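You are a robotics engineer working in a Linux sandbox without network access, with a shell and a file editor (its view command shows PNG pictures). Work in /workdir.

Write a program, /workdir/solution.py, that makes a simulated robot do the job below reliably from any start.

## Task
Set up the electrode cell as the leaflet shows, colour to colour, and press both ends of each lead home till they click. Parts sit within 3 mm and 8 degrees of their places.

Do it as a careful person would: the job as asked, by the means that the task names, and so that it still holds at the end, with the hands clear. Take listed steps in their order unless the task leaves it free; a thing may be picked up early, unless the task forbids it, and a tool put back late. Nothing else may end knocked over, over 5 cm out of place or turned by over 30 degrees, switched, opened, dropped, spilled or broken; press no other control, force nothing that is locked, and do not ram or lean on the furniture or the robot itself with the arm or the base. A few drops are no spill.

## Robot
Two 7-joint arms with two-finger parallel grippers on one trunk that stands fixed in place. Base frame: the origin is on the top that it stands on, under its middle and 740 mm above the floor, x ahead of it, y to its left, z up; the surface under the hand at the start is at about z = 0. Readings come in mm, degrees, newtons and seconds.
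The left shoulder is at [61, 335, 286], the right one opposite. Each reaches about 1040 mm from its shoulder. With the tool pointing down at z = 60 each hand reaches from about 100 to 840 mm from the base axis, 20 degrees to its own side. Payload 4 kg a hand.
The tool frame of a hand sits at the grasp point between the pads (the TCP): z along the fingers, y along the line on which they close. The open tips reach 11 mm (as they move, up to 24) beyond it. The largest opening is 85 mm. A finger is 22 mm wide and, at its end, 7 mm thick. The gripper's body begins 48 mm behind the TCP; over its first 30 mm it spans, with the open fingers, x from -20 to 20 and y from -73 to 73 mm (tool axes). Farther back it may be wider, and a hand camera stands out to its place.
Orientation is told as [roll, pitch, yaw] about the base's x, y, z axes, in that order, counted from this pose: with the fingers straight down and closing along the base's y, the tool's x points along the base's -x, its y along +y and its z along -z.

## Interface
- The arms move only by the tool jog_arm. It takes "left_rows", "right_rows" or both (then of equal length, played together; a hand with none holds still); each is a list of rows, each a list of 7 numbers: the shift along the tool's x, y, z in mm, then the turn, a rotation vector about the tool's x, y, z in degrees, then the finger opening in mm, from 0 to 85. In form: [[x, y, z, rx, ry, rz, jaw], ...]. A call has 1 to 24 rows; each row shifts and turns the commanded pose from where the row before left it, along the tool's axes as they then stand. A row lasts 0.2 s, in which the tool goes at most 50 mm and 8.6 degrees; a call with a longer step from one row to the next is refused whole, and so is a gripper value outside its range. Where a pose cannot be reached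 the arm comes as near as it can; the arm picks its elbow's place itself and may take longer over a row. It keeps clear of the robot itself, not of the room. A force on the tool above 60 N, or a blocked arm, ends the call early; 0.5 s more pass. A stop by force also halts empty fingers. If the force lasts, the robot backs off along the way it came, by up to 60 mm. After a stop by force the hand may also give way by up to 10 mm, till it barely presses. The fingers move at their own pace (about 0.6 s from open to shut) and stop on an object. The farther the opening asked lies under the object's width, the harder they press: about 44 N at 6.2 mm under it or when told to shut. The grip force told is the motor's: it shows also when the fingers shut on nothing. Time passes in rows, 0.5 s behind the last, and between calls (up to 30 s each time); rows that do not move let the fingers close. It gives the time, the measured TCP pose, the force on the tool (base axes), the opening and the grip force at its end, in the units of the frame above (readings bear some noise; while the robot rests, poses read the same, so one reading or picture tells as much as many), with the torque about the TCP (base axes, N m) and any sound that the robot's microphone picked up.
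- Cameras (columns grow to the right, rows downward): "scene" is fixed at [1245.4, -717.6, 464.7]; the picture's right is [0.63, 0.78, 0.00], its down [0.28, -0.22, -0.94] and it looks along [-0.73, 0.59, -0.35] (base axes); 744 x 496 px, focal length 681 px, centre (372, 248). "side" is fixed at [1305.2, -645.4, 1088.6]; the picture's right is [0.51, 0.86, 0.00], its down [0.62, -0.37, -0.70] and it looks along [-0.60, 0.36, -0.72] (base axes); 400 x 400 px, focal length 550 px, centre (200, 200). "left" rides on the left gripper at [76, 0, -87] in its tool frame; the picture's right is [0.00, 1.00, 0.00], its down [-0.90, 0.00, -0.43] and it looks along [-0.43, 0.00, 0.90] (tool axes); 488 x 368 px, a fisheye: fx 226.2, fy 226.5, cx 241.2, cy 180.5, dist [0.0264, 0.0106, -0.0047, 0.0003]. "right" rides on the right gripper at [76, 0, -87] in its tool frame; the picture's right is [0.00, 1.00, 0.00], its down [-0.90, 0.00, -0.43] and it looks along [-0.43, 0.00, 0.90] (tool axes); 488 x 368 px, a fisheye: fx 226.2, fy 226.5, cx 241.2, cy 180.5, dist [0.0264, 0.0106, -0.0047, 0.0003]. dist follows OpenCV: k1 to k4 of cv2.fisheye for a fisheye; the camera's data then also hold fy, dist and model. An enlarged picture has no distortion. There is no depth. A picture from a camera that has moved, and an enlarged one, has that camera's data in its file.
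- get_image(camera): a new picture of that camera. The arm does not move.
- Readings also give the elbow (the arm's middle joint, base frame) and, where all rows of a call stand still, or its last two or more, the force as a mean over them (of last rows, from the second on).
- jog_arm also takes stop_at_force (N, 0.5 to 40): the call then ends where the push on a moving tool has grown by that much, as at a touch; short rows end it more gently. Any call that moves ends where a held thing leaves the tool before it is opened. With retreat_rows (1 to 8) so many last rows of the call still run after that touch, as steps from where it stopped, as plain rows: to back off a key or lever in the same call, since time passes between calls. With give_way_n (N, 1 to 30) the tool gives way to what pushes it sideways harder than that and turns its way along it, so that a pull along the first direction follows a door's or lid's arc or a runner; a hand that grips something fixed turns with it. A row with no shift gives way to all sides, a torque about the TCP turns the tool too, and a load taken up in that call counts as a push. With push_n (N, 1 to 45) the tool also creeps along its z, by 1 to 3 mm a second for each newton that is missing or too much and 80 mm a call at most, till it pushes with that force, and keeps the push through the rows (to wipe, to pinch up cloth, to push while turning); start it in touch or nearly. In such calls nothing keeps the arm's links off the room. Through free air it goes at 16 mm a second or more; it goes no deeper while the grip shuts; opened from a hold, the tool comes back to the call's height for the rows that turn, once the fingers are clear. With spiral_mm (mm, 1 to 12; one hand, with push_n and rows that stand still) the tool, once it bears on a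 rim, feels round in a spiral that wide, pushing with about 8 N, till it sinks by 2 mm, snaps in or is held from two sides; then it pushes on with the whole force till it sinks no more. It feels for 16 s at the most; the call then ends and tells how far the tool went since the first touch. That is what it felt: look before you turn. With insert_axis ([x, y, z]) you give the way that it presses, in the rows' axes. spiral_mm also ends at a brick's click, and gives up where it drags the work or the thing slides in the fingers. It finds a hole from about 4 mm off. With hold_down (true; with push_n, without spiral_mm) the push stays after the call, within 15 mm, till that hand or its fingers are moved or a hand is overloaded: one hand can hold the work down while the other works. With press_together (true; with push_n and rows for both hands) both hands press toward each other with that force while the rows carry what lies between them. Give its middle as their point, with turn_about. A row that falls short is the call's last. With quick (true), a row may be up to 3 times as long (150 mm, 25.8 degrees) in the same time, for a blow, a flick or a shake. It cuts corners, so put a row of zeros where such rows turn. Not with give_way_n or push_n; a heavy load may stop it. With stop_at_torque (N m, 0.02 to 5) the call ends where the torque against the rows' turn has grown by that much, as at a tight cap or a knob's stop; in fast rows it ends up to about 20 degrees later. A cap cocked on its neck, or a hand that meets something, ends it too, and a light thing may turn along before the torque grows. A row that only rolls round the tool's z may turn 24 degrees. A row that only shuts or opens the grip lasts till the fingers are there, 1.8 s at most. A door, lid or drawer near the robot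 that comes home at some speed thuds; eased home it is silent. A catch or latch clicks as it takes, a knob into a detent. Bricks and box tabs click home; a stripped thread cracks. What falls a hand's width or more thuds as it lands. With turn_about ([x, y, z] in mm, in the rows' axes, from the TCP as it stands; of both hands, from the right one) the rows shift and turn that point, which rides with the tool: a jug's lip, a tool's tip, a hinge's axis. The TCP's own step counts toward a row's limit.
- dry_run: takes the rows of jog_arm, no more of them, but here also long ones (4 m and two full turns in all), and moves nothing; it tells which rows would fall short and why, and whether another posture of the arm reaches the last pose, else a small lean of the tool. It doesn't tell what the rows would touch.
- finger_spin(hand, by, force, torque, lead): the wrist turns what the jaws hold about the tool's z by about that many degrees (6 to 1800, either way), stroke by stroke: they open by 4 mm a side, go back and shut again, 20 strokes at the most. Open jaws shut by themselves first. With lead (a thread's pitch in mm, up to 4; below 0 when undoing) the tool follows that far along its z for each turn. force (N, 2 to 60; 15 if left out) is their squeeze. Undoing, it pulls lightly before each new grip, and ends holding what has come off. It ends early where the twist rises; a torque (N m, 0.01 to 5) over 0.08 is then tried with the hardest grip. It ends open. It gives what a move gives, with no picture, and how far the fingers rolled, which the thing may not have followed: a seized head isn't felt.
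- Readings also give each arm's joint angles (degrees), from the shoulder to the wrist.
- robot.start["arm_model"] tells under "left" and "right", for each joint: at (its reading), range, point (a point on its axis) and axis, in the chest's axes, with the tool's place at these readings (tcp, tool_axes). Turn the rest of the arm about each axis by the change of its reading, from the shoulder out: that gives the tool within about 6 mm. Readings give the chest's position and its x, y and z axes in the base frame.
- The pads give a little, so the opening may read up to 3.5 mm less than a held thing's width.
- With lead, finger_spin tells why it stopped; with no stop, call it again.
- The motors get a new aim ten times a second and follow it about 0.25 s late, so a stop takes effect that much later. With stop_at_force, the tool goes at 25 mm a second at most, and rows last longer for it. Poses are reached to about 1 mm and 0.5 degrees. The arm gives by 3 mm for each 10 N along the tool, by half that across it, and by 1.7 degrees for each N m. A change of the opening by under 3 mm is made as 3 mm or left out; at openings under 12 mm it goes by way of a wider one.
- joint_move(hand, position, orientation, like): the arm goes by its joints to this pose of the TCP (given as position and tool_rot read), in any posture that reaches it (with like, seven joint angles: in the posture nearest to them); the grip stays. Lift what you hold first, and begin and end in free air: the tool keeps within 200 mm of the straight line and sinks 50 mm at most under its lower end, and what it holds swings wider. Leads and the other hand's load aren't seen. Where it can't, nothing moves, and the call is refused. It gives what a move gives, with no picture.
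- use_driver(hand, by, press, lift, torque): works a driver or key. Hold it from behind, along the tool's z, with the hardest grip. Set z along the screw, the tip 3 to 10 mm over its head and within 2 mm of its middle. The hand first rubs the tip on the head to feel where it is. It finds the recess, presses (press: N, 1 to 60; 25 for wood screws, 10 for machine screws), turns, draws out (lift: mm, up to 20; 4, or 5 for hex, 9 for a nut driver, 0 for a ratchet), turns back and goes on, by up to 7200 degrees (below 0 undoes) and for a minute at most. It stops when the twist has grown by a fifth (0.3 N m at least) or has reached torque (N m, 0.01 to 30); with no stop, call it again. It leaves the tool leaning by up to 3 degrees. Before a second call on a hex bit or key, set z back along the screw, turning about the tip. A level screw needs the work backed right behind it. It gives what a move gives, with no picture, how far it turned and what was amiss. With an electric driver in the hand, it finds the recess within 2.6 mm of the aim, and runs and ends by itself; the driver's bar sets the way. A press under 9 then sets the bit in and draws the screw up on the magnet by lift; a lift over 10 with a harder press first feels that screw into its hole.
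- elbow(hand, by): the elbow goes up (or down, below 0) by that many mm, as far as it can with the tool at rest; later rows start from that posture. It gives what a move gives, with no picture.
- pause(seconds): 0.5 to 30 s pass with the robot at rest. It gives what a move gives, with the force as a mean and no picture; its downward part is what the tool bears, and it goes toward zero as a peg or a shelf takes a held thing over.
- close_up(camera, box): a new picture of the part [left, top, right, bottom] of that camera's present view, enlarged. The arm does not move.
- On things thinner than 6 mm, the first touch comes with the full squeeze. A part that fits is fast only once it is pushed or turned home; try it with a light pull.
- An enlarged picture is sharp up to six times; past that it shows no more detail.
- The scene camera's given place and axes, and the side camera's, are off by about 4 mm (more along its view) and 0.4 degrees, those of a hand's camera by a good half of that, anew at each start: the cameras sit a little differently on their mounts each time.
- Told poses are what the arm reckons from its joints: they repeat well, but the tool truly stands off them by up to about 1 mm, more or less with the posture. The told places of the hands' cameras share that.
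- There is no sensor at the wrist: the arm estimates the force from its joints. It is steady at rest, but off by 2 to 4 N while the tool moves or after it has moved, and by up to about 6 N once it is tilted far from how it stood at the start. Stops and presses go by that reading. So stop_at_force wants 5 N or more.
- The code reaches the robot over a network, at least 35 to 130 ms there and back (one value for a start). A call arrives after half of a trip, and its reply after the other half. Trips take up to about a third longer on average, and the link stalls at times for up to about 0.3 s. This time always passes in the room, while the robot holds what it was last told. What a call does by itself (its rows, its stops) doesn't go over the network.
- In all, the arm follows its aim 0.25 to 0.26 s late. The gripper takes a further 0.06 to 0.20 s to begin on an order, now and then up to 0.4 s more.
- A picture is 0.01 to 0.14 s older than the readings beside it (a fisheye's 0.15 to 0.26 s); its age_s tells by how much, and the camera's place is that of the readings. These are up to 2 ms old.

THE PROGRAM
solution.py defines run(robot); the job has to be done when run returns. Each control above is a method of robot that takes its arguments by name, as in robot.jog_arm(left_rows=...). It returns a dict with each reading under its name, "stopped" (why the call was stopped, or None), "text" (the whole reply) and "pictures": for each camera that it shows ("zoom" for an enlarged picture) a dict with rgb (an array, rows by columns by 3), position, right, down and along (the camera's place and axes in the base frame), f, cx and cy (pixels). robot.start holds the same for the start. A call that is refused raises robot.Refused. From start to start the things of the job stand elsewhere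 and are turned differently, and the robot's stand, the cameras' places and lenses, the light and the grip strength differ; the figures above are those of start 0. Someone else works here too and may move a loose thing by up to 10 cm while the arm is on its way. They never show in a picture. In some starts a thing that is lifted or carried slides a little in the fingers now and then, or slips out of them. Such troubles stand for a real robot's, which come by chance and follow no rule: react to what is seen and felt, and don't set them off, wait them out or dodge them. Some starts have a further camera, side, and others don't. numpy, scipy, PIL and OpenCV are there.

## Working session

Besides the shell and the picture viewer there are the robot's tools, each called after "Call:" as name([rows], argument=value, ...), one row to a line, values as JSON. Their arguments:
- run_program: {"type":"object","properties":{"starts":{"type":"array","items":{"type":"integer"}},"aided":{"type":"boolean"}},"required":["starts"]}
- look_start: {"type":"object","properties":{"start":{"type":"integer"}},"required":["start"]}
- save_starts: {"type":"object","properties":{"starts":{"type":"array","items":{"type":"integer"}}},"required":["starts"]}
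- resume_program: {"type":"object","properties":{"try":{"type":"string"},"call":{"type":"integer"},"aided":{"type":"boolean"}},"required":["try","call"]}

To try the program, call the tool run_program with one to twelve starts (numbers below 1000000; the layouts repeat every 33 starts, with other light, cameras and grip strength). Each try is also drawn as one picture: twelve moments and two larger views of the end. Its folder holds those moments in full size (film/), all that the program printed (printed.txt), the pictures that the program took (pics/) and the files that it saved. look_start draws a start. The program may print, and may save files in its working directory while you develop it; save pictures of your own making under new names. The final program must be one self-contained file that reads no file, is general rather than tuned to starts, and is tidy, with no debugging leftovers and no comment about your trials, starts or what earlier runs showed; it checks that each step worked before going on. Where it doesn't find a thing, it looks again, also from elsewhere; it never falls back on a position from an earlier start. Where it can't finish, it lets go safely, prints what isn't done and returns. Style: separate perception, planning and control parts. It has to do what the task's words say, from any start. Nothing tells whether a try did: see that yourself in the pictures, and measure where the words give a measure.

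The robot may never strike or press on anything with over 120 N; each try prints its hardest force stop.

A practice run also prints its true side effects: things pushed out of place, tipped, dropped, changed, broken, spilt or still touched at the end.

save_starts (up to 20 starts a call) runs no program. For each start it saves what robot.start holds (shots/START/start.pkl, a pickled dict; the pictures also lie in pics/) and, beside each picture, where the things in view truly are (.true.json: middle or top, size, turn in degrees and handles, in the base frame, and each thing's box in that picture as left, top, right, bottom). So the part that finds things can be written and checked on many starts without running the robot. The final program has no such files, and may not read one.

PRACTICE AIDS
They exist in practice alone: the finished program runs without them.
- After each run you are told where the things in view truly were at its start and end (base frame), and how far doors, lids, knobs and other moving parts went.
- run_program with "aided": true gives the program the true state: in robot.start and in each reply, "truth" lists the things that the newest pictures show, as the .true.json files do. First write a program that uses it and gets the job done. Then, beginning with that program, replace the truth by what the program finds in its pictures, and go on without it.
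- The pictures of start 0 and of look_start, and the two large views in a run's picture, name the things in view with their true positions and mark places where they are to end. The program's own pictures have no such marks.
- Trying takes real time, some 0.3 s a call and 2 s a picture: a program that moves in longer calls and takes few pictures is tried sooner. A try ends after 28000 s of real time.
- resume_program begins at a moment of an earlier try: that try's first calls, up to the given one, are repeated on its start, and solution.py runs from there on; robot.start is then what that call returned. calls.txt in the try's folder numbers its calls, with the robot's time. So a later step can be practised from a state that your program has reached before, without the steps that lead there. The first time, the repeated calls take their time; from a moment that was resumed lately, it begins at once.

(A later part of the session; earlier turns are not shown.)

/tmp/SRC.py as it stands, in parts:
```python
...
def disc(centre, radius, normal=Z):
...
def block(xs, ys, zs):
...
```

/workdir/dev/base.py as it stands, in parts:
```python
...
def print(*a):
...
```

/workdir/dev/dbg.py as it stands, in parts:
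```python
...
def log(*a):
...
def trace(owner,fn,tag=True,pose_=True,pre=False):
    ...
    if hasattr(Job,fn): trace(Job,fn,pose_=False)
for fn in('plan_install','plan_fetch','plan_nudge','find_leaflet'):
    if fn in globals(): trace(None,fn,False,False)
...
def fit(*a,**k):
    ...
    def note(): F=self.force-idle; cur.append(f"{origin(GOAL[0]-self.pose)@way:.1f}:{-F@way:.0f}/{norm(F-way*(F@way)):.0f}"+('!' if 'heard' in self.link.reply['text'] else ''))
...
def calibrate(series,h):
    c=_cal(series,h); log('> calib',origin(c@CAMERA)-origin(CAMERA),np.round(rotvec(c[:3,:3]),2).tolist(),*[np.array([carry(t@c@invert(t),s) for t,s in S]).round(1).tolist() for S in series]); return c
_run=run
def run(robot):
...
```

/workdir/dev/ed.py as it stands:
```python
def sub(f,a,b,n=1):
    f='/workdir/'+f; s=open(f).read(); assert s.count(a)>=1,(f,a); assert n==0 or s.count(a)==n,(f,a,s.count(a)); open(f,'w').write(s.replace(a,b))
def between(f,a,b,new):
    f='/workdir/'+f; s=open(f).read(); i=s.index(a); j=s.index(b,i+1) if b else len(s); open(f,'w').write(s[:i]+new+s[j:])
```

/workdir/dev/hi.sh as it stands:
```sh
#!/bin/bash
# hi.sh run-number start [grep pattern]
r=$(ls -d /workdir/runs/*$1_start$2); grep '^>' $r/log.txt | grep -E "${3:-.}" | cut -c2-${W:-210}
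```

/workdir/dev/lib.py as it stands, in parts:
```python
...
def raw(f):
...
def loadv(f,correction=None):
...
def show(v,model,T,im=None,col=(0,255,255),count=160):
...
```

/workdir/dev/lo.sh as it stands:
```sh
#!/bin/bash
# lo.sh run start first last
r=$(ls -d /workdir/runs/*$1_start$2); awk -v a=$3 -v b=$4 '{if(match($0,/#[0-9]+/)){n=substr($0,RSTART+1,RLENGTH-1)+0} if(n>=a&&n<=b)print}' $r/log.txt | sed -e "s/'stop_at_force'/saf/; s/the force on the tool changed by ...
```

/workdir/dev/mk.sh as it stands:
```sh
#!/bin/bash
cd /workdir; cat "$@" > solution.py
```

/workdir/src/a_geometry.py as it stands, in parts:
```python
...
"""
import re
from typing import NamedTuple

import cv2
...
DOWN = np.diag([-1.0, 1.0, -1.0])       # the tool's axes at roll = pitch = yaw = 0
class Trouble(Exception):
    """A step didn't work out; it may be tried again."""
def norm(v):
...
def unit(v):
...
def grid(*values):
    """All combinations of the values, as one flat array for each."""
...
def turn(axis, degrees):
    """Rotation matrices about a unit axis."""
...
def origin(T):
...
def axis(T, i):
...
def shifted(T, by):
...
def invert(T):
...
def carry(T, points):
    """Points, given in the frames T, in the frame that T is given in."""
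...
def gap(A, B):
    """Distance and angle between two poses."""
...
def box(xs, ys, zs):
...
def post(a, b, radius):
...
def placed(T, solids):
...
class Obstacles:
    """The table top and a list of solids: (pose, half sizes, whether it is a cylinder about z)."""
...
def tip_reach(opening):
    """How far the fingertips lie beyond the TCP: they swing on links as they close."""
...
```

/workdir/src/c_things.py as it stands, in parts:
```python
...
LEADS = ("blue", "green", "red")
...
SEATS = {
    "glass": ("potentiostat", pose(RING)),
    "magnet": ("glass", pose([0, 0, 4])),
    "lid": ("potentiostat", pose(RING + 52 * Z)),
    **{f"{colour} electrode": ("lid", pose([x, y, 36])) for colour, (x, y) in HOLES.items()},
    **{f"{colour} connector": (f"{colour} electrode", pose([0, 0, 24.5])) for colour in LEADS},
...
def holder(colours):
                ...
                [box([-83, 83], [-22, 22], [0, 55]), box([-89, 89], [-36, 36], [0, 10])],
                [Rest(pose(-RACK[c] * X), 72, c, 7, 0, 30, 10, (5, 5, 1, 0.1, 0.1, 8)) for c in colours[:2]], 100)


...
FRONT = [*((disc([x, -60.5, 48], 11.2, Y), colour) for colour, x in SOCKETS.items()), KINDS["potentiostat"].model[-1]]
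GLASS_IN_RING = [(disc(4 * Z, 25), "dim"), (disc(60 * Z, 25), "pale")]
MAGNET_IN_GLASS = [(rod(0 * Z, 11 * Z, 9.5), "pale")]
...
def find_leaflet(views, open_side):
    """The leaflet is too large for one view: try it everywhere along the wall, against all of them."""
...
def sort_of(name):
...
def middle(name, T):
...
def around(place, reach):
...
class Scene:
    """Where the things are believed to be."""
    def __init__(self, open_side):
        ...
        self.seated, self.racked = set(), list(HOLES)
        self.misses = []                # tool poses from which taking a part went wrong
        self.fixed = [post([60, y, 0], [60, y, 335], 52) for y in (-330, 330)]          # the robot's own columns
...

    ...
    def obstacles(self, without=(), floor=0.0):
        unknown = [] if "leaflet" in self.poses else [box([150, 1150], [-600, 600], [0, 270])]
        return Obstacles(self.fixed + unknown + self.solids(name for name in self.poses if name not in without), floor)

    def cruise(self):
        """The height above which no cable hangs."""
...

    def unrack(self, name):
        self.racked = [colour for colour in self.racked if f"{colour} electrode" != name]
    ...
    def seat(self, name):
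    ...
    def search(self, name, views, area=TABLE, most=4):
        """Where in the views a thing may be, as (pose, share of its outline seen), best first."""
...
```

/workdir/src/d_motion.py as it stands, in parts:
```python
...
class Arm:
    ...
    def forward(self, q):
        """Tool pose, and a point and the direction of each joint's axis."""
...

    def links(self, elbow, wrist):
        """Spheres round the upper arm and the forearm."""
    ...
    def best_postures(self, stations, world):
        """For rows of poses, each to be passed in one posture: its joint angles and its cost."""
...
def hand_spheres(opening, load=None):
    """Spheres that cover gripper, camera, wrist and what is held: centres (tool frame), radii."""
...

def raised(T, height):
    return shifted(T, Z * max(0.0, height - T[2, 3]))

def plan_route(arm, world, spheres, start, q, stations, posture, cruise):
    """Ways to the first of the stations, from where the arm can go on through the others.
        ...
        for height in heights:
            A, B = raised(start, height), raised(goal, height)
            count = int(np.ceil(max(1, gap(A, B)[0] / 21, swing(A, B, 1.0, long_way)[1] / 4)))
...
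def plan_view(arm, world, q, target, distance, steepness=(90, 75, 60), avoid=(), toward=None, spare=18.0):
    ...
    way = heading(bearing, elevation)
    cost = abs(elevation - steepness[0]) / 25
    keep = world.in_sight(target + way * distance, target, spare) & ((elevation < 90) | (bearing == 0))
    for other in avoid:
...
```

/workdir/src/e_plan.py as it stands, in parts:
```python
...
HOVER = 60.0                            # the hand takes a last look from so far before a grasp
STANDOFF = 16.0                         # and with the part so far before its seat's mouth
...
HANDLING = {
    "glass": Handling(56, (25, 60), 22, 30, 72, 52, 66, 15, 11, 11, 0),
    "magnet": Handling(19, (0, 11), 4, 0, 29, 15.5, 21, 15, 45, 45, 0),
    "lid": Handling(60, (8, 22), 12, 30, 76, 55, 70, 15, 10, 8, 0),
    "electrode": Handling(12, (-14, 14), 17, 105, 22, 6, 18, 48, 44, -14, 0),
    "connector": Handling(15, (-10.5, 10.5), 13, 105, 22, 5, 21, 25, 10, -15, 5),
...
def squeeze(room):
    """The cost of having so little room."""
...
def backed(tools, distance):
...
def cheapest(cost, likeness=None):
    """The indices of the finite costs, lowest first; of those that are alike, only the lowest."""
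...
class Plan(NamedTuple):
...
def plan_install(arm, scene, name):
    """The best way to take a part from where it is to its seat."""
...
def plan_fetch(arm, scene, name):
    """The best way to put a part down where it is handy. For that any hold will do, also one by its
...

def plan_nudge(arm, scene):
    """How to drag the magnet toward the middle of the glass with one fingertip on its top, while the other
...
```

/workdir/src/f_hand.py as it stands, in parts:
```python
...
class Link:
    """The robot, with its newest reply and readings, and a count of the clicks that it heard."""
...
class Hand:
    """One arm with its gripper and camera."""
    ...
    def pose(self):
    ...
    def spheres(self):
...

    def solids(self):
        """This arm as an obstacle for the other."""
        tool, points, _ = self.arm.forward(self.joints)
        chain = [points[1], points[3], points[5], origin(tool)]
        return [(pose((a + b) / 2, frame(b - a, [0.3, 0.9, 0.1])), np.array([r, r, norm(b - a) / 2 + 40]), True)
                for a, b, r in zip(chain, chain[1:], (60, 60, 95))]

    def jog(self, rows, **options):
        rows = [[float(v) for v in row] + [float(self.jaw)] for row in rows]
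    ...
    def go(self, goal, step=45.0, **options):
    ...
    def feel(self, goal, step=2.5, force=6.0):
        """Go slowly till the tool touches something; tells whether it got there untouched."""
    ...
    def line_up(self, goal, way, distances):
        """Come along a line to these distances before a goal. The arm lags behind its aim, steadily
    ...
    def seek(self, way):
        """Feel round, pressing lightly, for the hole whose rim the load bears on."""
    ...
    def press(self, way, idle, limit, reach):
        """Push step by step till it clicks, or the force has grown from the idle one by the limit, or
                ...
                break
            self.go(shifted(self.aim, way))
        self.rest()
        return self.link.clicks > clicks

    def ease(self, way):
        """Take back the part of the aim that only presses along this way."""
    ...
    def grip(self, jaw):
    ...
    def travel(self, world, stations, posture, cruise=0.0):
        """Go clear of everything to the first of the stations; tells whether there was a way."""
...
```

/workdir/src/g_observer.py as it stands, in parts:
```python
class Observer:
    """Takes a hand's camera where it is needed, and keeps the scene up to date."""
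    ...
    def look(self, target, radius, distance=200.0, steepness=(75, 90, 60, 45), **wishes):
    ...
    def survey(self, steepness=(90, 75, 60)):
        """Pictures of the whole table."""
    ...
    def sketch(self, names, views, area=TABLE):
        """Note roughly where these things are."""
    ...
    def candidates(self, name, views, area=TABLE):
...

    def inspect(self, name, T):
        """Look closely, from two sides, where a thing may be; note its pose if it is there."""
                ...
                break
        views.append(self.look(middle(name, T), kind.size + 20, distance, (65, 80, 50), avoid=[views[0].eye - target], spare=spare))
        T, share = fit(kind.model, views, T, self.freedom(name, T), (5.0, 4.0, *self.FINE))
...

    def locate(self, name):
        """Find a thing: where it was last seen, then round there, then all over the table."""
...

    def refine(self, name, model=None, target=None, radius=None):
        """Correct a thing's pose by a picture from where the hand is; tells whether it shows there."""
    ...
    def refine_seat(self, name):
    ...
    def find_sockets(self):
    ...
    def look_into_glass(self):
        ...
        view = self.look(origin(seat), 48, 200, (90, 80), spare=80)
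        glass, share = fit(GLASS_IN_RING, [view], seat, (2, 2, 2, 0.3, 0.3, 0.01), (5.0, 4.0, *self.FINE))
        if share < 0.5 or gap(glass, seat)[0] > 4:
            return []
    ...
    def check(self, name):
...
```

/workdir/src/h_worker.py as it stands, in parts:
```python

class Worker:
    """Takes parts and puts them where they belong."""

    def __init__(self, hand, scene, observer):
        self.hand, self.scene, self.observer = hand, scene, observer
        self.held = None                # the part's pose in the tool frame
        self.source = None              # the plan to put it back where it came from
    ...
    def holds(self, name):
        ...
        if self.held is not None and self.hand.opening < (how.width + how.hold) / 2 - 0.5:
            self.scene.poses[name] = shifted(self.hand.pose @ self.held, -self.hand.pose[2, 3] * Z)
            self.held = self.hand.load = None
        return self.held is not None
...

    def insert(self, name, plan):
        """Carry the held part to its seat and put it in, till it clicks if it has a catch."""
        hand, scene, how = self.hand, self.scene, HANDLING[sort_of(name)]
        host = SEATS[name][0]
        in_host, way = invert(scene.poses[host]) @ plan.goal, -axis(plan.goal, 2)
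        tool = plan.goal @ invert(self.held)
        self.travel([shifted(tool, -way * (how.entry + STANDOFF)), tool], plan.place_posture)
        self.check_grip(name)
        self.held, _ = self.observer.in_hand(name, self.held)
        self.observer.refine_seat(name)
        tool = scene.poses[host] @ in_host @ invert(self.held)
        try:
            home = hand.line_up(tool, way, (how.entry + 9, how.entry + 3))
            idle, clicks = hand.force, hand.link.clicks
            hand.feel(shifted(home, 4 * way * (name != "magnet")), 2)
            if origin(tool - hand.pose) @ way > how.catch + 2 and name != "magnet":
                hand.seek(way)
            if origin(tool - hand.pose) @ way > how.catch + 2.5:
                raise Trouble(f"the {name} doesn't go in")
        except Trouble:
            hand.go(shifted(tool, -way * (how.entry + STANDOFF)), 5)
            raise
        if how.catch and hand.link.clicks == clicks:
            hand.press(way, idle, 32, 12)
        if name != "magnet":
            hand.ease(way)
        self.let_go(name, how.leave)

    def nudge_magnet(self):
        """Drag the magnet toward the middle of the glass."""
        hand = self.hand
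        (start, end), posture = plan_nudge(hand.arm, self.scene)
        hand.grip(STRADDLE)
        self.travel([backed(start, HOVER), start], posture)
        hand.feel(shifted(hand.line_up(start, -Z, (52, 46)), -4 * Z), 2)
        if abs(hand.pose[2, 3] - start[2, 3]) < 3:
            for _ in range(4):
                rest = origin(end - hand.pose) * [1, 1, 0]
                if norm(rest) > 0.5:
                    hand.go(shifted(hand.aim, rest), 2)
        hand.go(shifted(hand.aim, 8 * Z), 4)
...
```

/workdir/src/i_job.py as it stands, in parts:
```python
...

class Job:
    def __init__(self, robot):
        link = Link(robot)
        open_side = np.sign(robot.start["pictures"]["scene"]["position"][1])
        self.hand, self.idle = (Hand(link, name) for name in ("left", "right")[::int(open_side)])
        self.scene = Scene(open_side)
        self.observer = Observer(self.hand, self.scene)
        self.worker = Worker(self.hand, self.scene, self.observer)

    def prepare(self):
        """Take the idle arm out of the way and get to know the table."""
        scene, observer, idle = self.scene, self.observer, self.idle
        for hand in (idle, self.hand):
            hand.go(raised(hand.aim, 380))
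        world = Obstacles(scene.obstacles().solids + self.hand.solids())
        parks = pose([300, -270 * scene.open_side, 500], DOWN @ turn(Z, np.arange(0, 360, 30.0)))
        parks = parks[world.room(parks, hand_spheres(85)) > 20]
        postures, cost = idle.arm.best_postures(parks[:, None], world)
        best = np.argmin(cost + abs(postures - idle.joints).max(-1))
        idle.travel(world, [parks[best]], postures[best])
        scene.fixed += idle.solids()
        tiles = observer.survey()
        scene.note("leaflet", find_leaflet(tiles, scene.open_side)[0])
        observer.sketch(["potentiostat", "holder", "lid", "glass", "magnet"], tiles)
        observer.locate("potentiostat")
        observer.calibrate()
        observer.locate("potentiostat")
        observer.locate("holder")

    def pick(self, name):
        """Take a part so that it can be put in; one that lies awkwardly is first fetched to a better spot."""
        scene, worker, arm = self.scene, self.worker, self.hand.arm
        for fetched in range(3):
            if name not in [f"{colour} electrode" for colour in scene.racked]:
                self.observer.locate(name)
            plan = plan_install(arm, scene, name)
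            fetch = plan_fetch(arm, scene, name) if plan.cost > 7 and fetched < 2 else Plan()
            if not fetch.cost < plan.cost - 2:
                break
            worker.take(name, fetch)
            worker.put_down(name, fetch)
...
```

```bash
cd /workdir; cat > /tmp/e.py <<'EOF'
exec(open('/workdir/dev/ed.py').read())
sub('src/a_geometry.py','import re\n','import re\nfrom contextlib import contextmanager, nullcontext\n')
# ---- motion ----
between('src/d_motion.py','def raised(','def plan_route','')
sub('src/d_motion.py','''    def links(self''','''    def raised(self, T, height):
        """A pose lifted to at least this height, and drawn in as far as the arm's length asks."""
        T = shifted(T, Z * max(0.0, height - T[2, 3]))
        reach = origin(T) - self.WRIST * axis(T, 2) - self.shoulder
        excess = norm(reach[:2]) - np.sqrt(max((self.UPPER + self.FORE - 13) ** 2 - reach[2] ** 2, 0))
        return shifted(T, -unit(reach * [1, 1, 0]) * max(excess, 0))

    def links(self''')
sub('src/d_motion.py','A, B = raised(start, height), raised(goal, height)','A, B = arm.raised(start, height), arm.raised(goal, height)',2)
sub('src/d_motion.py','''    cost = abs(elevation - steepness[0]) / 25
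''','''    cost = abs(elevation - steepness[0]) / (25 if len(steepness) > 2 else 3)
''')
# ---- things ----
sub('src/c_things.py','''for c in colours[:2]], 100)''','''for c in colours[:2]], 100, 0.3)''')
sub('src/c_things.py','''GLASS_IN_RING = [(disc(4 * Z, 25), "dim"), (disc(60 * Z, 25), "pale")]''','''GLASS_IN_RING = [(disc(4 * Z, 25), "dim"), (disc(60 * Z, 28), "dark")]''')
sub('src/c_things.py','''        self.misses = []  ''','''        self.hints = {}                 # where to look first for things whose pose isn't known
        self.other_arm = []
        self.misses = []  ''')
sub('src/c_things.py','''        return Obstacles(self.fixed + unknown + self.solids(name for name in self.poses if name not in without), floor)''',
'''        things = self.solids(name for name in self.poses if name not in without)
        return Obstacles(self.fixed + self.other_arm + unknown + things, floor)''')
sub('src/c_things.py','''    def unrack(self''','''    def lose(self, name, place):
        self.poses.pop(name, None)
        self.hints[name] = place * [1, 1, 0]

    def unrack(self''')
# ---- plan ----
sub('src/e_plan.py','''def plan_nudge''','''def plan_touch(arm, world, places):
    """The tool pose and the posture to bear down on one of these places with closed fingertips."""
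    which, tilt, bearing, roll = grid(range(len(places)), [0, 15, 30], np.arange(0, 360, 45), np.arange(0, 360, 45))
    R = turn(Z, bearing) @ turn(Y, tilt) @ DOWN @ turn(Z, roll)
    corner = 11 * abs(R[:, 2, 0]) + 7 * abs(R[:, 2, 1])
    tools = backed(pose(places[which.astype(int)] + corner[:, None] * Z, R), tip_reach(0))
    postures, cost = arm.best_postures(np.stack([backed(tools, HOVER), tools], 1), world)
    cost += tilt / 30 + squeeze(np.min([world.room(backed(tools, d), hand_spheres(0)) for d in (0, HOVER)], 0) / 8)
    return [(tools[i], postures[i]) for i in cheapest(cost)[:6]]


def plan_nudge''')
# ---- hand ----
between('src/f_hand.py','    def solids(self)','    def jog','''    def solids(self):
        """This arm as an obstacle for the other."""
        tool, points, _ = self.arm.forward(self.joints)
        limbs = [post(a - 50 * unit(b - a), b + 50 * unit(b - a), 60) for a, b in (points[[1, 3]], points[[3, 5]])]
        return limbs + placed(tool, [post(-360 * Z, -100 * Z, 60), box([-62, 106], [-28, 28], [-140, -75]),
                                     box([-22, 22], [-76, 76], [-110, 25])])

''')
sub('src/f_hand.py','''            self.go(shifted(self.aim, way))
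''','''            sideways = self.force - idle - way * ((self.force - idle) @ way)
            self.go(shifted(self.aim, way + unit(sideways) * np.clip(norm(sideways) / 10 - 0.3, 0, 0.6)))
''')
sub('src/f_hand.py','''    def ease(self''','''    def hold_down(self, force):
        self.jog(np.zeros((2, 6)), push_n=force, hold_down=True)
        self.aim = self.pose

    def ease(self''')
# ---- observer ----
between('src/g_observer.py','    def inspect(','        views.append(self.look(middle','''    def inspect(self, name, T, sides=1):
        """Look closely where a thing may be, from so many sides if it doesn't show. If it is there,
        measure its pose from two sides and note it."""
        kind, seen, centred_on_it = self.scene.kinds[name], [], False
        distance, spare = max(200.0, 2.6 * kind.size), min(kind.size + 5, 60)
        for _ in range(sides + 1):
            target = middle(name, T)
            views = [self.look(target, kind.size + 25, distance, avoid=seen, spare=spare)]
            found = [one for one in self.scene.search(name, views, around(target, kind.size + 30), 3) if one[1] > 0.8 * kind.enough]
            if found:
                T = found[0][0]
                if norm(middle(name, T) - target) < 20:
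                    break
            else:
                seen.append(views[0].eye - target)
                if len(seen) == sides:
                    return False
''')
sub('src/g_observer.py','kind, seen, centred_on_it = self.scene.kinds[name], [], False','kind, seen = self.scene.kinds[name], []')
between('src/g_observer.py','    def locate(','    def refine(','''    def clues(self, name):
        """Where a thing may be, and from how many sides to look there: where it was last seen, then
        round there, then all over the table."""
        scene = self.scene
        if name in scene.poses:
            last = scene.poses[name]
            yield last, 1
            scene.lose(name, origin(last))
        if name in scene.hints:
            place = scene.hints.pop(name)
            nearby = self.look(place, 190, 380, (90, 75, 60), spare=150)
            yield from zip(self.candidates(name, [nearby], around(place, 220)), (2, 1, 1))
        for steepness in ((90, 75, 60), (60, 75, 45)):
            yield from zip(self.candidates(name, self.survey(steepness)), (3, 2, 1, 1))

    def locate(self, name):
        for T, sides in self.clues(name):
            try:
                if self.inspect(name, T, sides):
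                    return
            except Trouble:
                pass
        raise Trouble(f"the {name} isn't found")

''')
sub('src/g_observer.py','if share < 0.5 or gap(glass','if share < 0.25 or gap(glass')
sub('src/g_observer.py','''(2, 2, 2, 0.3, 0.3, 0.01), (5.0, 4.0, *self.FINE))''','''(1, 1, 1, 0.1, 0.1, 0.01), self.FINE)''')
# ---- worker ----
sub('src/h_worker.py','''class Worker:
    """Takes parts and puts them where they belong."""

    def __init__(self, hand, scene, observer):
        self.hand, self.scene, self.observer = hand, scene, observer
''','''class Helper:
    """The other hand. It waits out of the way, and holds the potentiostat while a plug is pushed in."""

    def __init__(self, hand, working_hand, scene):
        self.hand, self.working_hand, self.scene = hand, working_hand, scene

    def world(self, without=()):
        self.scene.other_arm = self.working_hand.solids()
        return self.scene.obstacles(without)

    def park(self):
        hand, world = self.hand, self.world()
        tools = pose([300, -270 * self.scene.open_side, 500], DOWN @ turn(Z, np.arange(0, 360, 30.0)))
        postures, cost = hand.arm.best_postures(tools[:, None], world)
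        cost += squeeze(world.room(tools, hand_spheres(85)) - 20) + abs(postures - hand.joints).max(-1)
        try:
            any(hand.travel(world, [tools[i]], postures[i], self.scene.cruise()) for i in cheapest(cost)[:4])
        finally:
            self.scene.other_arm = hand.solids()

    @contextmanager
    def holding(self, advance):
        """Bear down on the potentiostat, clear of the working hand as that goes on by the advance."""
        hand, scene = self.hand, self.scene
        try:
            hand.grip(0)
            room = self.world(["potentiostat"])
            room.solids += placed(pose(advance), scene.other_arm)
            places = carry(scene.poses["potentiostat"], block([30, 70, 110], [15, 40], [84]))
            for tool, posture in plan_touch(hand.arm, room, places):
                if hand.travel(self.world(), [backed(tool, 30), tool], posture, scene.cruise()):
                    if not hand.feel(backed(tool, -6), 2.5):
                        hand.hold_down(25)
                    break
            yield
        finally:
            hand.go(backed(hand.aim, 40), 15)
            self.park()


class Worker:
    """Takes parts and puts them where they belong."""

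    def __init__(self, hand, helper, scene, observer):
        self.hand, self.helper, self.scene, self.observer = hand, helper, scene, observer
''')
sub('src/h_worker.py','''            self.scene.poses[name] = shifted(self.hand.pose @ self.held, -self.hand.pose[2, 3] * Z)
''','''            self.scene.lose(name, origin(self.hand.pose @ self.held))
''')
between('src/h_worker.py','    def insert(','    def nudge_magnet','''    def insert(self, name, plan):
        """Carry the held part to its seat, put it in and let go. Tells whether it clicked."""
        hand, scene, how = self.hand, self.scene, HANDLING[sort_of(name)]
        host = SEATS[name][0]
        in_host, way = invert(scene.poses[host]) @ plan.goal, -axis(plan.goal, 2)
        tool, stroke = plan.goal @ invert(self.held), way * (how.entry + STANDOFF)
        self.travel([shifted(tool, -stroke), tool], plan.place_posture)
        self.check_grip(name)
        self.held, _ = self.observer.in_hand(name, self.held)
        self.observer.refine_seat(name)
        tool, clicks = scene.poses[host] @ in_host @ invert(self.held), hand.link.clicks
        with self.helper.holding(stroke) if sort_of(name) == "plug" else nullcontext():
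            try:
                self.push_in(name, tool, way)
            except Trouble:
                hand.go(shifted(tool, -stroke), 5)
                raise
            self.let_go(name, how.leave)
        return hand.link.clicks > clicks

    def push_in(self, name, tool, way):
        """Take the tool along the way to the pose at which the held part is in its seat."""
        hand, how, sort = self.hand, HANDLING[sort_of(name)], sort_of(name)
        home = hand.line_up(tool, way, (how.entry + 9, how.entry + 3))
        idle, clicks = hand.force, hand.link.clicks
        hand.feel(shifted(home, 4 * way * (sort != "magnet")), 2)
        if origin(tool - hand.pose) @ way > how.catch + 2 and sort != "magnet":
            hand.seek(way)
        if origin(tool - hand.pose) @ way > how.catch + 2.5:
            raise Trouble(f"the {name} doesn't go in")
        if how.catch and hand.link.clicks == clicks and not hand.press(way, idle, 32, 12) and sort == "plug":
            raise Trouble(f"the {name} doesn't click")
        if sort != "magnet":
            hand.ease(way)

    def press_home(self, name):
        """Press on a connector's top with closed fingertips; tells whether it clicked."""
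        hand, scene, top = self.hand, self.scene, carry(self.scene.poses[name], 10.5 * Z)
        hand.grip(0)
        for tool, posture in plan_touch(hand.arm, scene.obstacles([name, SEATS[name][0]]), top[None])[:1]:
            self.travel([shifted(tool, 30 * Z), tool], posture)
            home = hand.line_up(tool, -Z, (20, 12))
            idle, clicks = hand.force, hand.link.clicks
            if not hand.feel(shifted(home, -6 * Z), 2) and hand.link.clicks == clicks:
                hand.press(-Z, idle, 35, 8)
            hand.go(shifted(tool, 30 * Z), 10)
            return hand.link.clicks > clicks
        return False

''')
between('src/i_job.py','class Job',None,'''class Job:
    ATTEMPTS = 5

    def __init__(self, robot):
        link = Link(robot)
        open_side = np.sign(robot.start["pictures"]["scene"]["position"][1])
        self.hand, other_hand = (Hand(link, name) for name in ("left", "right")[::int(open_side)])
        self.scene = Scene(open_side)
        self.observer = Observer(self.hand, self.scene)
        self.helper = Helper(other_hand, self.hand, self.scene)
        self.worker = Worker(self.hand, self.helper, self.scene, self.observer)

    def prepare(self):
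        """Take the other arm out of the way and get to know the table."""
        scene, observer = self.scene, self.observer
        for hand in (self.helper.hand, self.hand):
            hand.go(hand.arm.raised(hand.aim, 380))
        self.helper.park()
        tiles = observer.survey()
        scene.note("leaflet", find_leaflet(tiles, scene.open_side)[0])
        observer.sketch(["potentiostat", "holder", "lid", "glass", "magnet"], tiles)
        observer.locate("potentiostat")
        observer.calibrate()
        observer.locate("potentiostat")
        observer.locate("holder")

    def fetch(self, name, plan):
        self.worker.take(name, plan)
        self.worker.put_down(name, plan)

    def pick(self, name):
        """Take a part so that it can be put in; one that lies awkwardly is first fetched to a better spot."""
        scene, arm = self.scene, self.hand.arm
        for fetched in range(3):
            if name not in [f"{colour} electrode" for colour in scene.racked]:
                self.observer.locate(name)
            plan = plan_install(arm, scene, name)
            detour = plan_fetch(arm, scene, name) if plan.cost > 7 and fetched < 2 else Plan()
            if not detour.cost < plan.cost - 2:
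                break
            self.fetch(name, detour)
        if plan.cost == np.inf:
            raise Trouble(f"the hand can't get at the {name}")
        self.worker.take(name, plan)
        return plan

    def put_in(self, name, plan):
        """Put the held part in; tells whether it clicked."""
        for tries_left in (2, 1, 0):
            try:
                return self.worker.insert(name, plan)
            except Trouble:
                if not tries_left or not self.worker.holds(name):
                    raise

    def centre_magnet(self):
        for _ in range(8):
            if gap(self.scene.poses["magnet"], self.scene.seat("magnet"))[0] < 1.9:
                return
            self.worker.nudge_magnet()
            if not self.observer.check("magnet"):
                break
        raise Trouble("the magnet doesn't get to the middle of the glass")

    def attempt(self, name):
        """One try at bringing a part to its seat."""
        scene, observer, sort = self.scene, self.observer, sort_of(name)
        clicked = self.put_in(name, self.pick(name))
        if not observer.check(name):
            raise Trouble(f"the {name} isn't in its seat")
        if sort == "connector" and not clicked and not self.worker.press_home(name):
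            raise Trouble(f"the {name} doesn't click")
        if sort == "magnet":
            self.centre_magnet()
        scene.seated.add(name)

    def install(self, name):
        """Bring a part to its seat, trying again after each trouble."""
        for attempt in range(1, self.ATTEMPTS + 1):
            try:
                if attempt > 1 and self.scene.racked and sort_of(name) == "electrode":
                    self.observer.locate("holder")
                return self.attempt(name)
            except Trouble:
                if attempt == self.ATTEMPTS:
                    raise
                if self.worker.holds(name):
                    self.worker.put_down(name, self.worker.source)

    def plug_in(self):
        """Put the plugs in, first those that lie under the sockets, where another would cover them."""
        scene, plugs = self.scene, [f"{colour} plug" for colour in LEADS]
        self.observer.sketch(plugs, self.observer.survey())
        for name in plugs:
            self.observer.locate(name)

        def leeway(name, covers):
            return min([norm(origin(scene.poses[name] - scene.seat(cover))[:2]) for cover in covers if cover != name], default=0)

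        while plugs:
            name = min(plugs, key=lambda plug: leeway(plug, plugs))
            plugs.remove(name)
            for other in plugs:
                detour = plan_fetch(self.hand.arm, scene, other) if leeway(other, [name]) < 50 else Plan()
                if detour.cost < np.inf:
                    self.fetch(other, detour)
            self.observer.find_sockets()
            self.install(name)

    def do(self):
        self.prepare()
        for name in SEATS:
            if sort_of(name) != "plug":
                self.install(name)
        self.plug_in()


def run(robot):
    Job(robot).do()
''')
sub('dev/dbg.py',"for fn in('plan_install'","trace(Helper,'park',False,False); trace(Hand,'hold_down',False,False)\nfor fn in('plan_install'")
sub('dev/dbg.py',"_run=run","""_tv=Hand.travel
def tv(self,world,stations,posture,cruise=0.0):
    r=_tv(self,world,stations,posture,cruise)
    if not r:
        log('>     no route',self.name,origin(self.aim),origin(stations[0]))
        pickle.dump(dict(solids=world.solids,sp=self.spheres(),start=self.aim,q=self.joints,st=stations,po=posture,cruise=cruise,hand=self.name),open(f'v/route{COUNT[0]}.pk','wb'))
    return r
Hand.travel=tv
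_run=run""")
EOF
python3 /tmp/e.py; dev/mk.sh src/*.py dev/dbg.py; cat > /tmp/t.py <<'EOF'
exec(open('/workdir/dev/l.py').read())
for f in sorted(glob.glob('/workdir/runs/024*/v/v*check-glass.pkl')+glob.glob('/workdir/runs/024*/v/v*check-magnet.pkl')+glob.glob('/workdir/runs/023*/v/v*install-magnet.pkl')):
    v=loadv(f); d=raw(f); seat=d['poses']['potentiostat']@SEATS['glass'][1]
    for m in (GLASS_IN_RING,GLASS_IN_RING[:1],[GLASS_IN_RING[0],(disc(60*Z,28.01),'dim')][:1]+[(disc(60*Z,28),'pale')]):
        G,s=fit(m,[v],seat,(1,1,1,.1,.1,.01),Observer.FINE); print(f'{s:.2f}',origin(G-seat),end=' | ')
    print(f.split('/')[3],v.name,d['truth']['glass cell']['centre'],origin(seat))
EOF
python3 /tmp/t.py
```

```text
0.45 [ 0.12 -0.38  0.32] | 0.99 [ 0.13 -0.39  0.41] | 0.75 [ 0.16 -0.42 -0.07] | 023_start0 v0120_install-magnet [455.0, -118.0, 65.0] [ 455.56 -119.56   35.05]
0.49 [ 1.09 -0.24  0.34] | 0.83 [ 1.14 -0.22  0.51] | 0.47 [ 0.96 -0.13 -0.26] | 023_start11 v0125_install-magnet [646.0, 118.0, 65.0] [646.03 117.66  34.82]
0.51 [-0.25 -0.39  0.  ] | 0.88 [-0.27 -0.43  0.12] | 0.53 [-0.26 -0.41 -0.16] | 023_start12 v0111_install-magnet [455.0, -118.0, 65.0] [ 454.87 -118.7    34.93]
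0.46 [ 0.46 -0.39  0.65] | 0.77 [ 0.47 -0.39  0.82] | 0.44 [ 0.36 -0.26 -0.12] | 024_start11 v0093_check-glass [645.0, 118.0, 65.0] [646.23 117.77  34.63]
0.48 [ 0.86 -0.38  0.53] | 0.83 [ 0.89 -0.37  0.66] | 0.45 [ 0.75 -0.26 -0.16] | 024_start11 v0124_check-magnet [646.0, 118.0, 65.0] [646.23 117.77  34.63]
0.33 [-0.04  0.13  0.04] | 0.55 [-0.05  0.13  0.16] | 0.54 [0.12 0.15 0.03] | 024_start12 v0084_check-glass [455.0, -118.0, 65.0] [ 455.07 -118.76   34.8 ]
0.36 [-0.2  -0.18  0.1 ] | 0.65 [-0.19 -0.18  0.17] | 0.42 [-0.18 -0.21 -0.31] | 024_start33 v0093_check-glass [455.0, -118.0, 65.0] [ 455.22 -117.73   34.86]
0.31 [ 0.56 -0.7   0.16] | 0.45 [ 0.51 -0.79  0.22] | 0.46 [ 0.69 -0.62  0.09] | 024_start33 v0123_check-magnet [456.0, -118.0, 65.0] [ 455.22 -117.73   34.86]
0.30 [-0.13 -0.46  0.18] | 0.45 [-0.13 -0.55  0.21] | 0.45 [-0.12 -0.44  0.08] | 024_start33 v0137_check-magnet [455.0, -118.0, 65.0] [ 455.22 -117.73   34.86]
```

```bash
cd /workdir; python3 - <<'EOF'
exec(open('/workdir/dev/ed.py').read())
sub('src/c_things.py','''GLASS_IN_RING = [(disc(4 * Z, 25), "dim"), (disc(60 * Z, 28), "dark")]''','''GLASS_FLOOR = [(disc(4 * Z, 25), "dim")]''')
sub('src/g_observer.py','GLASS_IN_RING','GLASS_FLOOR')
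sub('src/g_observer.py','if share < 0.25 or','if share < 0.3 or')
EOF
dev/mk.sh src/*.py dev/dbg.py
```

```text
(no output)
```

Call:
run_program(starts=[0,11,12], aided=true)

```text
start 0: the program ran to its end; ended at 451 s after 307 calls; force stops 0; side effects: none; picture: runs/025_start0/film.png
truly, at the start (base frame, mm): glass cell middle [675.0, -281.0, 30.0], turned 177.0 degrees; stirring magnet middle [312.0, -171.0, 6.0], turned -155.0 degrees; cell lid middle [380.0, -289.0, 11.0], turned 134.0 degrees; green electrode middle [270.0, -76.0, 51.0], turned -32.0 degrees; red electrode middle [202.0, -34.0, 51.0], turned -32.0 degrees; blue electrode middle [304.0, -97.0, 51.0], turned -32.0 degrees; yellow gas tube middle [236.0, -55.0, 52.0], turned -32.0 degrees; green connector middle [736.0, -252.0, 9.0], turned 146.0 degrees; green plug middle [756.0, -300.0, 6.0], turned -123.0 degrees; red connector middle [509.0, -264.0, 8.0], turned 164.0 degrees; red plug middle [690.0, -210.0, 6.0], turned -94.0 degrees; blue connector middle [919.0, -57.0, 8.0], turned -164.0 degrees; blue plug middle [847.0, -91.0, 6.0], turned 88.0 degrees; leaflet middle [422.0, 162.0, 133.0], turned 5.0 degrees; potentiostat middle [530.0, -118.0, 56.0], turned 0.0 degrees; electrode holder middle [253.0, -65.0, 27.0], turned -32.0 degrees
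truly, at the end (base frame, mm): glass cell middle [455.0, -118.0, 65.0], turned -142.0 degrees; stirring magnet middle [450.0, -124.0, 45.0], turned -24.0 degrees; cell lid middle [380.0, -289.0, 11.0], turned 134.0 degrees; green electrode middle [270.0, -76.0, 51.0], turned -32.0 degrees; red electrode middle [202.0, -34.0, 51.0], turned -32.0 degrees; blue electrode middle [304.0, -97.0, 51.0], turned -32.0 degrees; yellow gas tube middle [236.0, -55.0, 52.0], turned -32.0 degrees; green connector middle [736.0, -251.0, 9.0], turned 146.0 degrees; green plug middle [756.0, -300.0, 6.0], turned -123.0 degrees; red connector middle [509.0, -264.0, 8.0], turned 164.0 degrees; red plug middle [690.0, -210.0, 6.0], turned -94.0 degrees; blue connector middle [919.0, -57.0, 8.0], turned -164.0 degrees; blue plug middle [847.0, -91.0, 6.0], turned 88.0 degrees; potentiostat middle [530.0, -118.0, 56.0], turned 0.0 degrees; electrode holder middle [253.0, -65.0, 27.0], turned -32.0 degrees; red lead middle [636.0, -234.0, 2.0]
EXC Trouble("the magnet isn't found")

start 11: the program ran to its end; ended at 1126 s after 806 calls; force stops 0; side effects: cell gas tube on the floor; picture: runs/025_start11/film.png
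truly, at the start (base frame, mm): glass cell middle [693.0, 259.0, 30.0], turned 50.0 degrees; stirring magnet middle [373.0, 182.0, 6.0], turned -122.0 degrees; cell lid middle [789.0, 291.0, 11.0], turned -13.0 degrees; green electrode middle [821.0, 127.0, 51.0], turned -178.0 degrees; red electrode middle [901.0, 130.0, 51.0], turned -178.0 degrees; blue electrode middle [781.0, 126.0, 51.0], turned -178.0 degrees; yellow gas tube middle [861.0, 129.0, 52.0], turned -178.0 degrees; green connector middle [349.0, 326.0, 7.0], turned -10.0 degrees; green plug middle [333.0, 359.0, 6.0], turned 74.0 degrees; red connector middle [618.0, 227.0, 7.0], turned -170.0 degrees; red plug middle [270.0, 199.0, 6.0], turned -95.0 degrees; blue connector middle [357.0, 50.0, 7.0], turned -144.0 degrees; blue plug middle [257.0, -2.0, 6.0], turned -104.0 degrees; leaflet middle [688.0, -142.0, 133.0], turned -179.0 degrees; potentiostat middle [570.0, 118.0, 56.0], turned 180.0 degrees; red lead middle [420.0, 218.0, 2.0]
truly, at the end (base frame, mm): glass cell middle [662.0, 190.0, 66.0], turned -69.0 degrees; stirring magnet middle [666.0, 191.0, 49.0], turned 19.0 degrees; cell lid middle [671.0, 237.0, 51.0], turned -160.0 degrees; green electrode middle [681.0, 241.0, 23.0], turned 12.0 degrees; red electrode middle [657.0, 231.0, 26.0], turned -116.0 degrees; blue electrode middle [654.0, 243.0, 50.0], turned 146.0 degrees; yellow gas tube middle [649.0, 307.0, 13.0], turned -151.0 degrees; green connector middle [665.0, 278.0, 12.0], turned -175.0 degrees; green plug middle [539.0, 223.0, 6.0], turned 83.0 degrees; red connector middle [647.0, 268.0, 9.0], turned 13.0 degrees; red plug middle [491.0, 216.0, 48.0], turned -177.0 degrees; blue connector middle [635.0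, 277.0, 35.0], turned -161.0 degrees; blue plug middle [368.0, 69.0, 6.0], turned 147.0 degrees; blue lead middle [479.0, 196.0, 59.0]; potentiostat middle [557.0, 140.0, 56.0], turned 177.0 degrees; green lead middle [594.0, 258.0, 23.0]
EXC Trouble('the arm was stopped on its way')

start 12: the program ran to its end; ended at 1130 s after 720 calls; force stops 0; side effects: none; picture: runs/025_start12/film.png
truly, at the start (base frame, mm): glass cell middle [194.0, -335.0, 30.0], turned -162.0 degrees; stirring magnet middle [673.0, -262.0, 6.0], turned 145.0 degrees; cell lid middle [368.0, -252.0, 11.0], turned -138.0 degrees; green electrode middle [286.0, -105.0, 51.0], turned -20.0 degrees; red electrode middle [211.0, -78.0, 51.0], turned -20.0 degrees; blue electrode middle [324.0, -119.0, 51.0], turned -20.0 degrees; yellow gas tube middle [249.0, -91.0, 52.0], turned -20.0 degrees; green connector middle [598.0, -283.0, 8.0], turned 94.0 degrees; green plug middle [817.0, -333.0, 6.0], turned -95.0 degrees; red connector middle [517.0, -275.0, 7.0], turned 57.0 degrees; red plug middle [849.0, -195.0, 6.0], turned -160.0 degrees; blue connector middle [733.0, -298.0, 8.0], turned 34.0 degrees; blue plug middle [702.0, -14.0, 6.0], turned 111.0 degrees; leaflet middle [485.0, 191.0, 133.0], turned -6.0 degrees; potentiostat middle [530.0, -118.0, 56.0], turned 0.0 degrees; electrode holder middle [268.0, -98.0, 27.0], turned -20.0 degrees
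truly, at the end (base frame, mm): glass cell middle [455.0, -118.0, 65.0], turned 150.0 degrees; stirring magnet middle [455.0, -119.0, 45.0], turned 159.0 degrees; cell lid middle [455.0, -106.0, 98.0], turned 1.0 degrees; green electrode middle [442.0, -132.0, 106.0], turned 19.0 degrees; red electrode middle [469.0, -132.0, 106.0], turned -147.0 degrees; blue electrode middle [469.0, -104.0, 106.0], turned -31.0 degrees; yellow gas tube middle [442.0, -105.0, 107.0], turned -72.0 degrees; green connector middle [439.0, -132.0, 148.0], turned 177.0 degrees; green plug middle [515.0, -238.0, 7.0], turned -121.0 degrees; red connector middle [516.0, -272.0, 7.0], turned 71.0 degrees; red plug middle [847.0, -195.0, 6.0], turned 69.0 degrees; blue connector middle [466.0, -105.0, 148.0], turned -166.0 degrees; blue plug middle [691.0, -128.0, 6.0], turned 168.0 degrees; green lead middle [461.0, -201.0, 66.0]; blue lead middle [556.0, -172.0, 68.0]; potentiostat middle [530.0, -118.0, 56.0], turned 0.0 degrees
EXC Trouble("the fingers don't get round the red connector")
```

```bash
cd /workdir; W=170 dev/hi.sh 025 0 | grep -A16 'in_hand magnet' | grep -v share; n=$(dev/hi.sh 025 0 'insert magnet' | grep -o '#[0-9]*' | head -1 | tr -d '#'); W=150 dev/lo.sh 025 0 $((n-6)) $((n+16)) | grep -v '^>'; echo;  W=190 dev/hi.sh 025 11 | grep -A250 'install green electrode' | grep -E 'TROUBLE|press|seek|check|plan_|False|install|sockets|hold|park|route' | cut -c1-170 | head -60
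```

```text
  #103 in_hand magnet = [-0.7 -0.2 32.3]z[0.0, -0.0, -1.0]y60.1 0.40 
 #106 insert magnet TROUBLE something is in the hand's way true#106 [450, -124, 45] y-24 t180
 #109 inspect magnet TROUBLE there is no place to look from true#109 [450, -124, 45] y-24 t180
 #112 inspect magnet = False 
 #116 inspect magnet = False 
 #128 survey  = [4] 
 #132 inspect magnet TROUBLE there is no place to look from true#132 [450, -124, 45] y-24 t180
 #138 inspect magnet = False 
 #141 inspect magnet = False 
 #153 survey  = [4] 
 #162 inspect magnet = False 
 #168 inspect magnet = False 
 #171 inspect magnet = False 
 #183 survey  = [4] 
 #183 inspect magnet TROUBLE there is no place to look from true#183 [450, -124, 45] y-24 t180
 #189 inspect magnet = False 
 #201 survey  = [4] 
  #100 t156.9 r1 [312.3, -173.0, 56.1] [0, 0, -120] F [1.3, -2.2, -1.4] o 18.9  
  #101 t159.2 r8 [455.0, -118.2, 142.8] [0, 0, -120] F [1.1, -1.3, -1.0] o 18.9  
  #104 t161.6 r2 [455.0, -118.5, 135.4] [0, 0, -120] F [0.5, 0.3, -2.8] o 18.9 {saf: 6.0} 
  #105 t162.7 r1 [455.8, -118.8, 131.5] [0, 0, -120] F [0.7, -1.9, -2.5] o 12.4 {saf: 6.0} ['STOP 1 (right hand): the held thing left the tool; the co
  #106 t164.0 r3 [455.4, -118.8, 143.5] [0, 0, -120] F [3.0, -1.3, -0.5] o 15.5  
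  #107 t165.5 r4 [418.5, -181.7, 289.1] [0, 3, -120] F [1.9, -1.3, -1.2] o 15.5  
  #110 t171.9 r21 [349.5, -228.4, 98.0] [-28, -18, 10] F [1.3, -2.2, -3.2] o 15.5  
  #113 t178.9 r24 [379.5, -313.2, 98.6] [-7, 12, -136] F [1.6, 0.8, -1.5] o 15.5  
  #114 t182.0 r12 [394.9, -357.6, 98.1] [-27, -19, 158] F [2.5, -0.2, -1.3] o 15.5  
  #117 t186.0 r9 [449.2, -250.2, 414.4] [-15, 3, 179] F [1.8, 1.0, -0.3] o 15.5  
  #120 t190.6 r13 [179.0, -212.1, 428.7] [0, 3, -90] F [2.2, 1.7, -0.3] o 15.5  

 #298 plan_install green electrode = Plan(4.2 tilt 15 G[ 4.1 -1.1 21.2] to [661.5 131.6 123.3]z[0.0, -0.01, 1.0]y158.9) 
 #321 insert green electrode = False 
 #324 check green electrode = True [660.8 130.8 123.6]z[-0.0, -0.01, 1.0]y179.1 d[-0.  -0.6  0.1] true#324 [660, 132, 106] y160 t0 
#324 install green electrode  
 #351 inspect blue connector = False 
 #357 plan_install blue connector = Plan(4.5 tilt -75 G[-3.3 20.6 -4.9] to [633.4 103.6 147.3]z[-0.0, -0.01, 1.0]y124.1) 
     press True 6.1:-1/1 6.0:1/1 5.9:2/1 5.7:4/0 5.5:6/0 5.3:6/1 5.1:7/1 5.0:9/0 4.9:9/0 4.7:11/1 4.6:12/1 3.3:11/1 -0.7:9/1!
 #396 check blue connector = True [632.  105.9 147.2]z[-0.06, -0.02, 1.0]y178.9 d[-2.   1.4  0.2] true#396 [628, 108, 148] y148 t4 
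#396 install blue connector  cpu5
 #414 plan_install green connector = Plan(6.2 tilt 45 G[-8.8 17.6  5.2] to [660.7 130.6 148.1]z[-0.0, -0.01, 1.0]y-30.9) 
  #429 refine green electrode = False [660.8 130.8 123.6]z[-0.0, -0.01, 1.0]y179.1  true#429 [660, 132, 106] y160 t0 
     press True 5.1:3/1 5.2:5/1 5.0:6/1 4.4:6/1 3.5:6/1 3.2:7/1 2.8:7/1 2.4:8/1 2.5:9/0 2.2:10/1 1.8:11/1 1.6:11/1 1.3:12/1 -2.3:9/1!
 #453 check green connector = True [661.1 133.5 147.6]z[-0.02, 0.04, 1.0]y179.1 d[0.5 2.6 1.8] true#453 [663, 133, 148] y-9 t1 
#453 install green connector  cpu6
 #471 plan_install red connector = Plan(4.8 tilt 60 G[ 3.5 20.8 -2.3] to [634.1 130.5 148.2]z[0.0, 0.01, 1.0]y54.1) 
     press True 5.1:2/2 5.3:3/3 5.1:3/3 4.7:5/2 3.4:5/1 3.0:6/2 3.0:7/1 2.3:8/2 1.9:9/1 1.9:10/1 1.5:12/2 0.9:13/2 0.8:13/3 -2.7:10/2!
 #512 check red connector = True [634.3 133.6 148. ]z[0.0, 0.04, 1.0]y179.1 d[-0.2  0.7  2.2] true#512 [636, 135, 148] y40 t2 
#512 install red connector  cpu4
#545 find_sockets   
 #551 plan_install red plug = Plan(4.0 tilt -90 G[-20.4   0.7  13. ] to [501.  192.9  47.9]z[0.01, 1.0, 0.0]y177.5) 
  #566 refine potentiostat = False [570.4 118.   -0.1]z[0.0, -0.0, 1.0]y179.5  true#561 [570, 118, 56] y180 t0 
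  #571 hold_down   
     seek from 6.2 to 1.6 [-0.4 -4.5 -2.8]
     press True 1.6:6/8 1.5:7/8 1.5:9/8 1.4:9/6 1.4:11/6 1.3:12/6 1.2:14/5 1.2:14/5 0.4:16/5 0.3:17/4 -0.8:17/3 -1.2:18/3 -2.2:19/3 -2.3:20/3 -3.5:19/4 -3.6:20/4 -3.8:22/
  #602 park   
 #605 check red plug = True [501.5 192.5  48.3]z[0.0, 1.0, 0.0]y179.8 d[ 0.4 12.   4.5] true#605 [500, 189, 48] y-178 t91 
#605 install red plug  
#608 find_sockets   
 #614 plan_install green plug = Plan(4.6 tilt 90 G[-20.4   0.3  13. ] to [543.7 192.1  48. ]z[0.01, 1.0, -0.0]y-178.3) 
  #630 refine potentiostat = False [571.1 117.6  -0. ]z[0.0, 0.0, 1.0]y179.6  true#630 [570, 118, 56] y-180 t0 
  #634 hold_down   
     seek from 11.2 to 5.1 [ 0.4 -6.1 -3.7]
     press False 5.1:7/2 5.0:8/3 5.0:9/2 4.9:11/2 4.7:12/3 4.4:12/3 4.1:14/4 3.7:15/5 2.8:15/6 1.7:14/5 -0.8:13/5 -3.0:11/4 -5.0:11/4 -6.3:10/3 -8.1:10/3
  #656 park   
 #656 insert green plug TROUBLE the green plug doesn't click true#656 [543, 226, 61] y-119 t148
  #661 refine potentiostat = False [571.1 117.6  -0. ]z[0.0, 0.0, 1.0]y179.6  true#661 [570, 118, 56] y-180 t0 
  #665 hold_down   
     press False -3.1:2/2 -3.8:2/2 -4.5:2/2 -6.0:2/2 -7.7:2/2 -7.5:2/3 -8.5:3/2 -8.5:4/2 -8.6:6/2 -8.6:6/2 -8.9:8/3 -9.5:8/3 -10.3:8/3 -11.1:9/4 -12.0:9/4 -13.2:8/4 -14.1
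  #694 park   
 #694 insert green plug TROUBLE the green plug doesn't click true#694 [543, 234, 62] y-118 t157
  #699 refine potentiostat = False [571.1 117.6  -0. ]z[0.0, 0.0, 1.0]y179.6  true#699 [570, 118, 56] y-180 t0 
  #703 hold_down   
     press False -4.4:-0/1 -6.1:-1/1 -6.0:-1/1 -7.8:-0/1 -9.3:-0/0 -9.0:-0/0 -10.6:-0/1 -12.1:-0/0 -11.9:-0/0 -13.3:-0/0 -13.6:2/1 -13.6:3/0 -13.6:4/1 -13.7:6/1 -13.7:7/2
  #732 park   
 #732 insert green plug TROUBLE the green plug doesn't click true#732 [543, 233, 61] y-118 t157
 #744 inspect green plug = False [470.1 261.   14.8]z[0.43, -0.9, 0.03]y-29.0  true#744 [495, 208, 9] y29 t74 
 #753 inspect green plug = False 
 #756 inspect green plug = False 
 #774 plan_install green plug = Plan(inf) 
 #774 plan_fetch green plug = Plan(1.4 tilt 73 G[-20.5   0.7   2.9] to [582.5 312.6   6. ]z[0.63, -0.73, 0.26]y-56.8) 
   #778 refine green plug = False [498.  206.1   9.5]z[0.63, -0.73, 0.26]y-56.8  true#778 [495, 208, 9] y29 t74 
  #778 take green plug TROUBLE the green plug isn't where it was true#778 [495, 208, 9] y29 t74
 #778 fetch green plug TROUBLE the green plug isn't where it was true#778 [495, 208, 9] y29 t74
 #784 plan_install green plug = Plan(inf) 
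 #784 plan_fetch green plug = Plan(1.4 tilt 73 G[-20.5   1.    2.9] to [582.5 312.6   6. ]z[0.63, -0.73, 0.26]y-54.1) 
   #788 refine green plug = False [498.  206.1   9. ]z[0.63, -0.73, 0.26]y-54.1  true#788 [495, 208, 9] y29 t74 
  #788 take green plug TROUBLE the green plug isn't where it was true#788 [495, 208, 9] y29 t74
 #788 fetch green plug TROUBLE the green plug isn't where it was true#788 [495, 208, 9] y29 t74
 #794 plan_install green plug = Plan(inf) 
 #794 plan_fetch green plug = Plan(1.4 tilt 88 G[-22.6   3.4  -0.3] to [582.5 312.6   6. ]z[0.63, -0.75, 0.2]y-42.1) 
```

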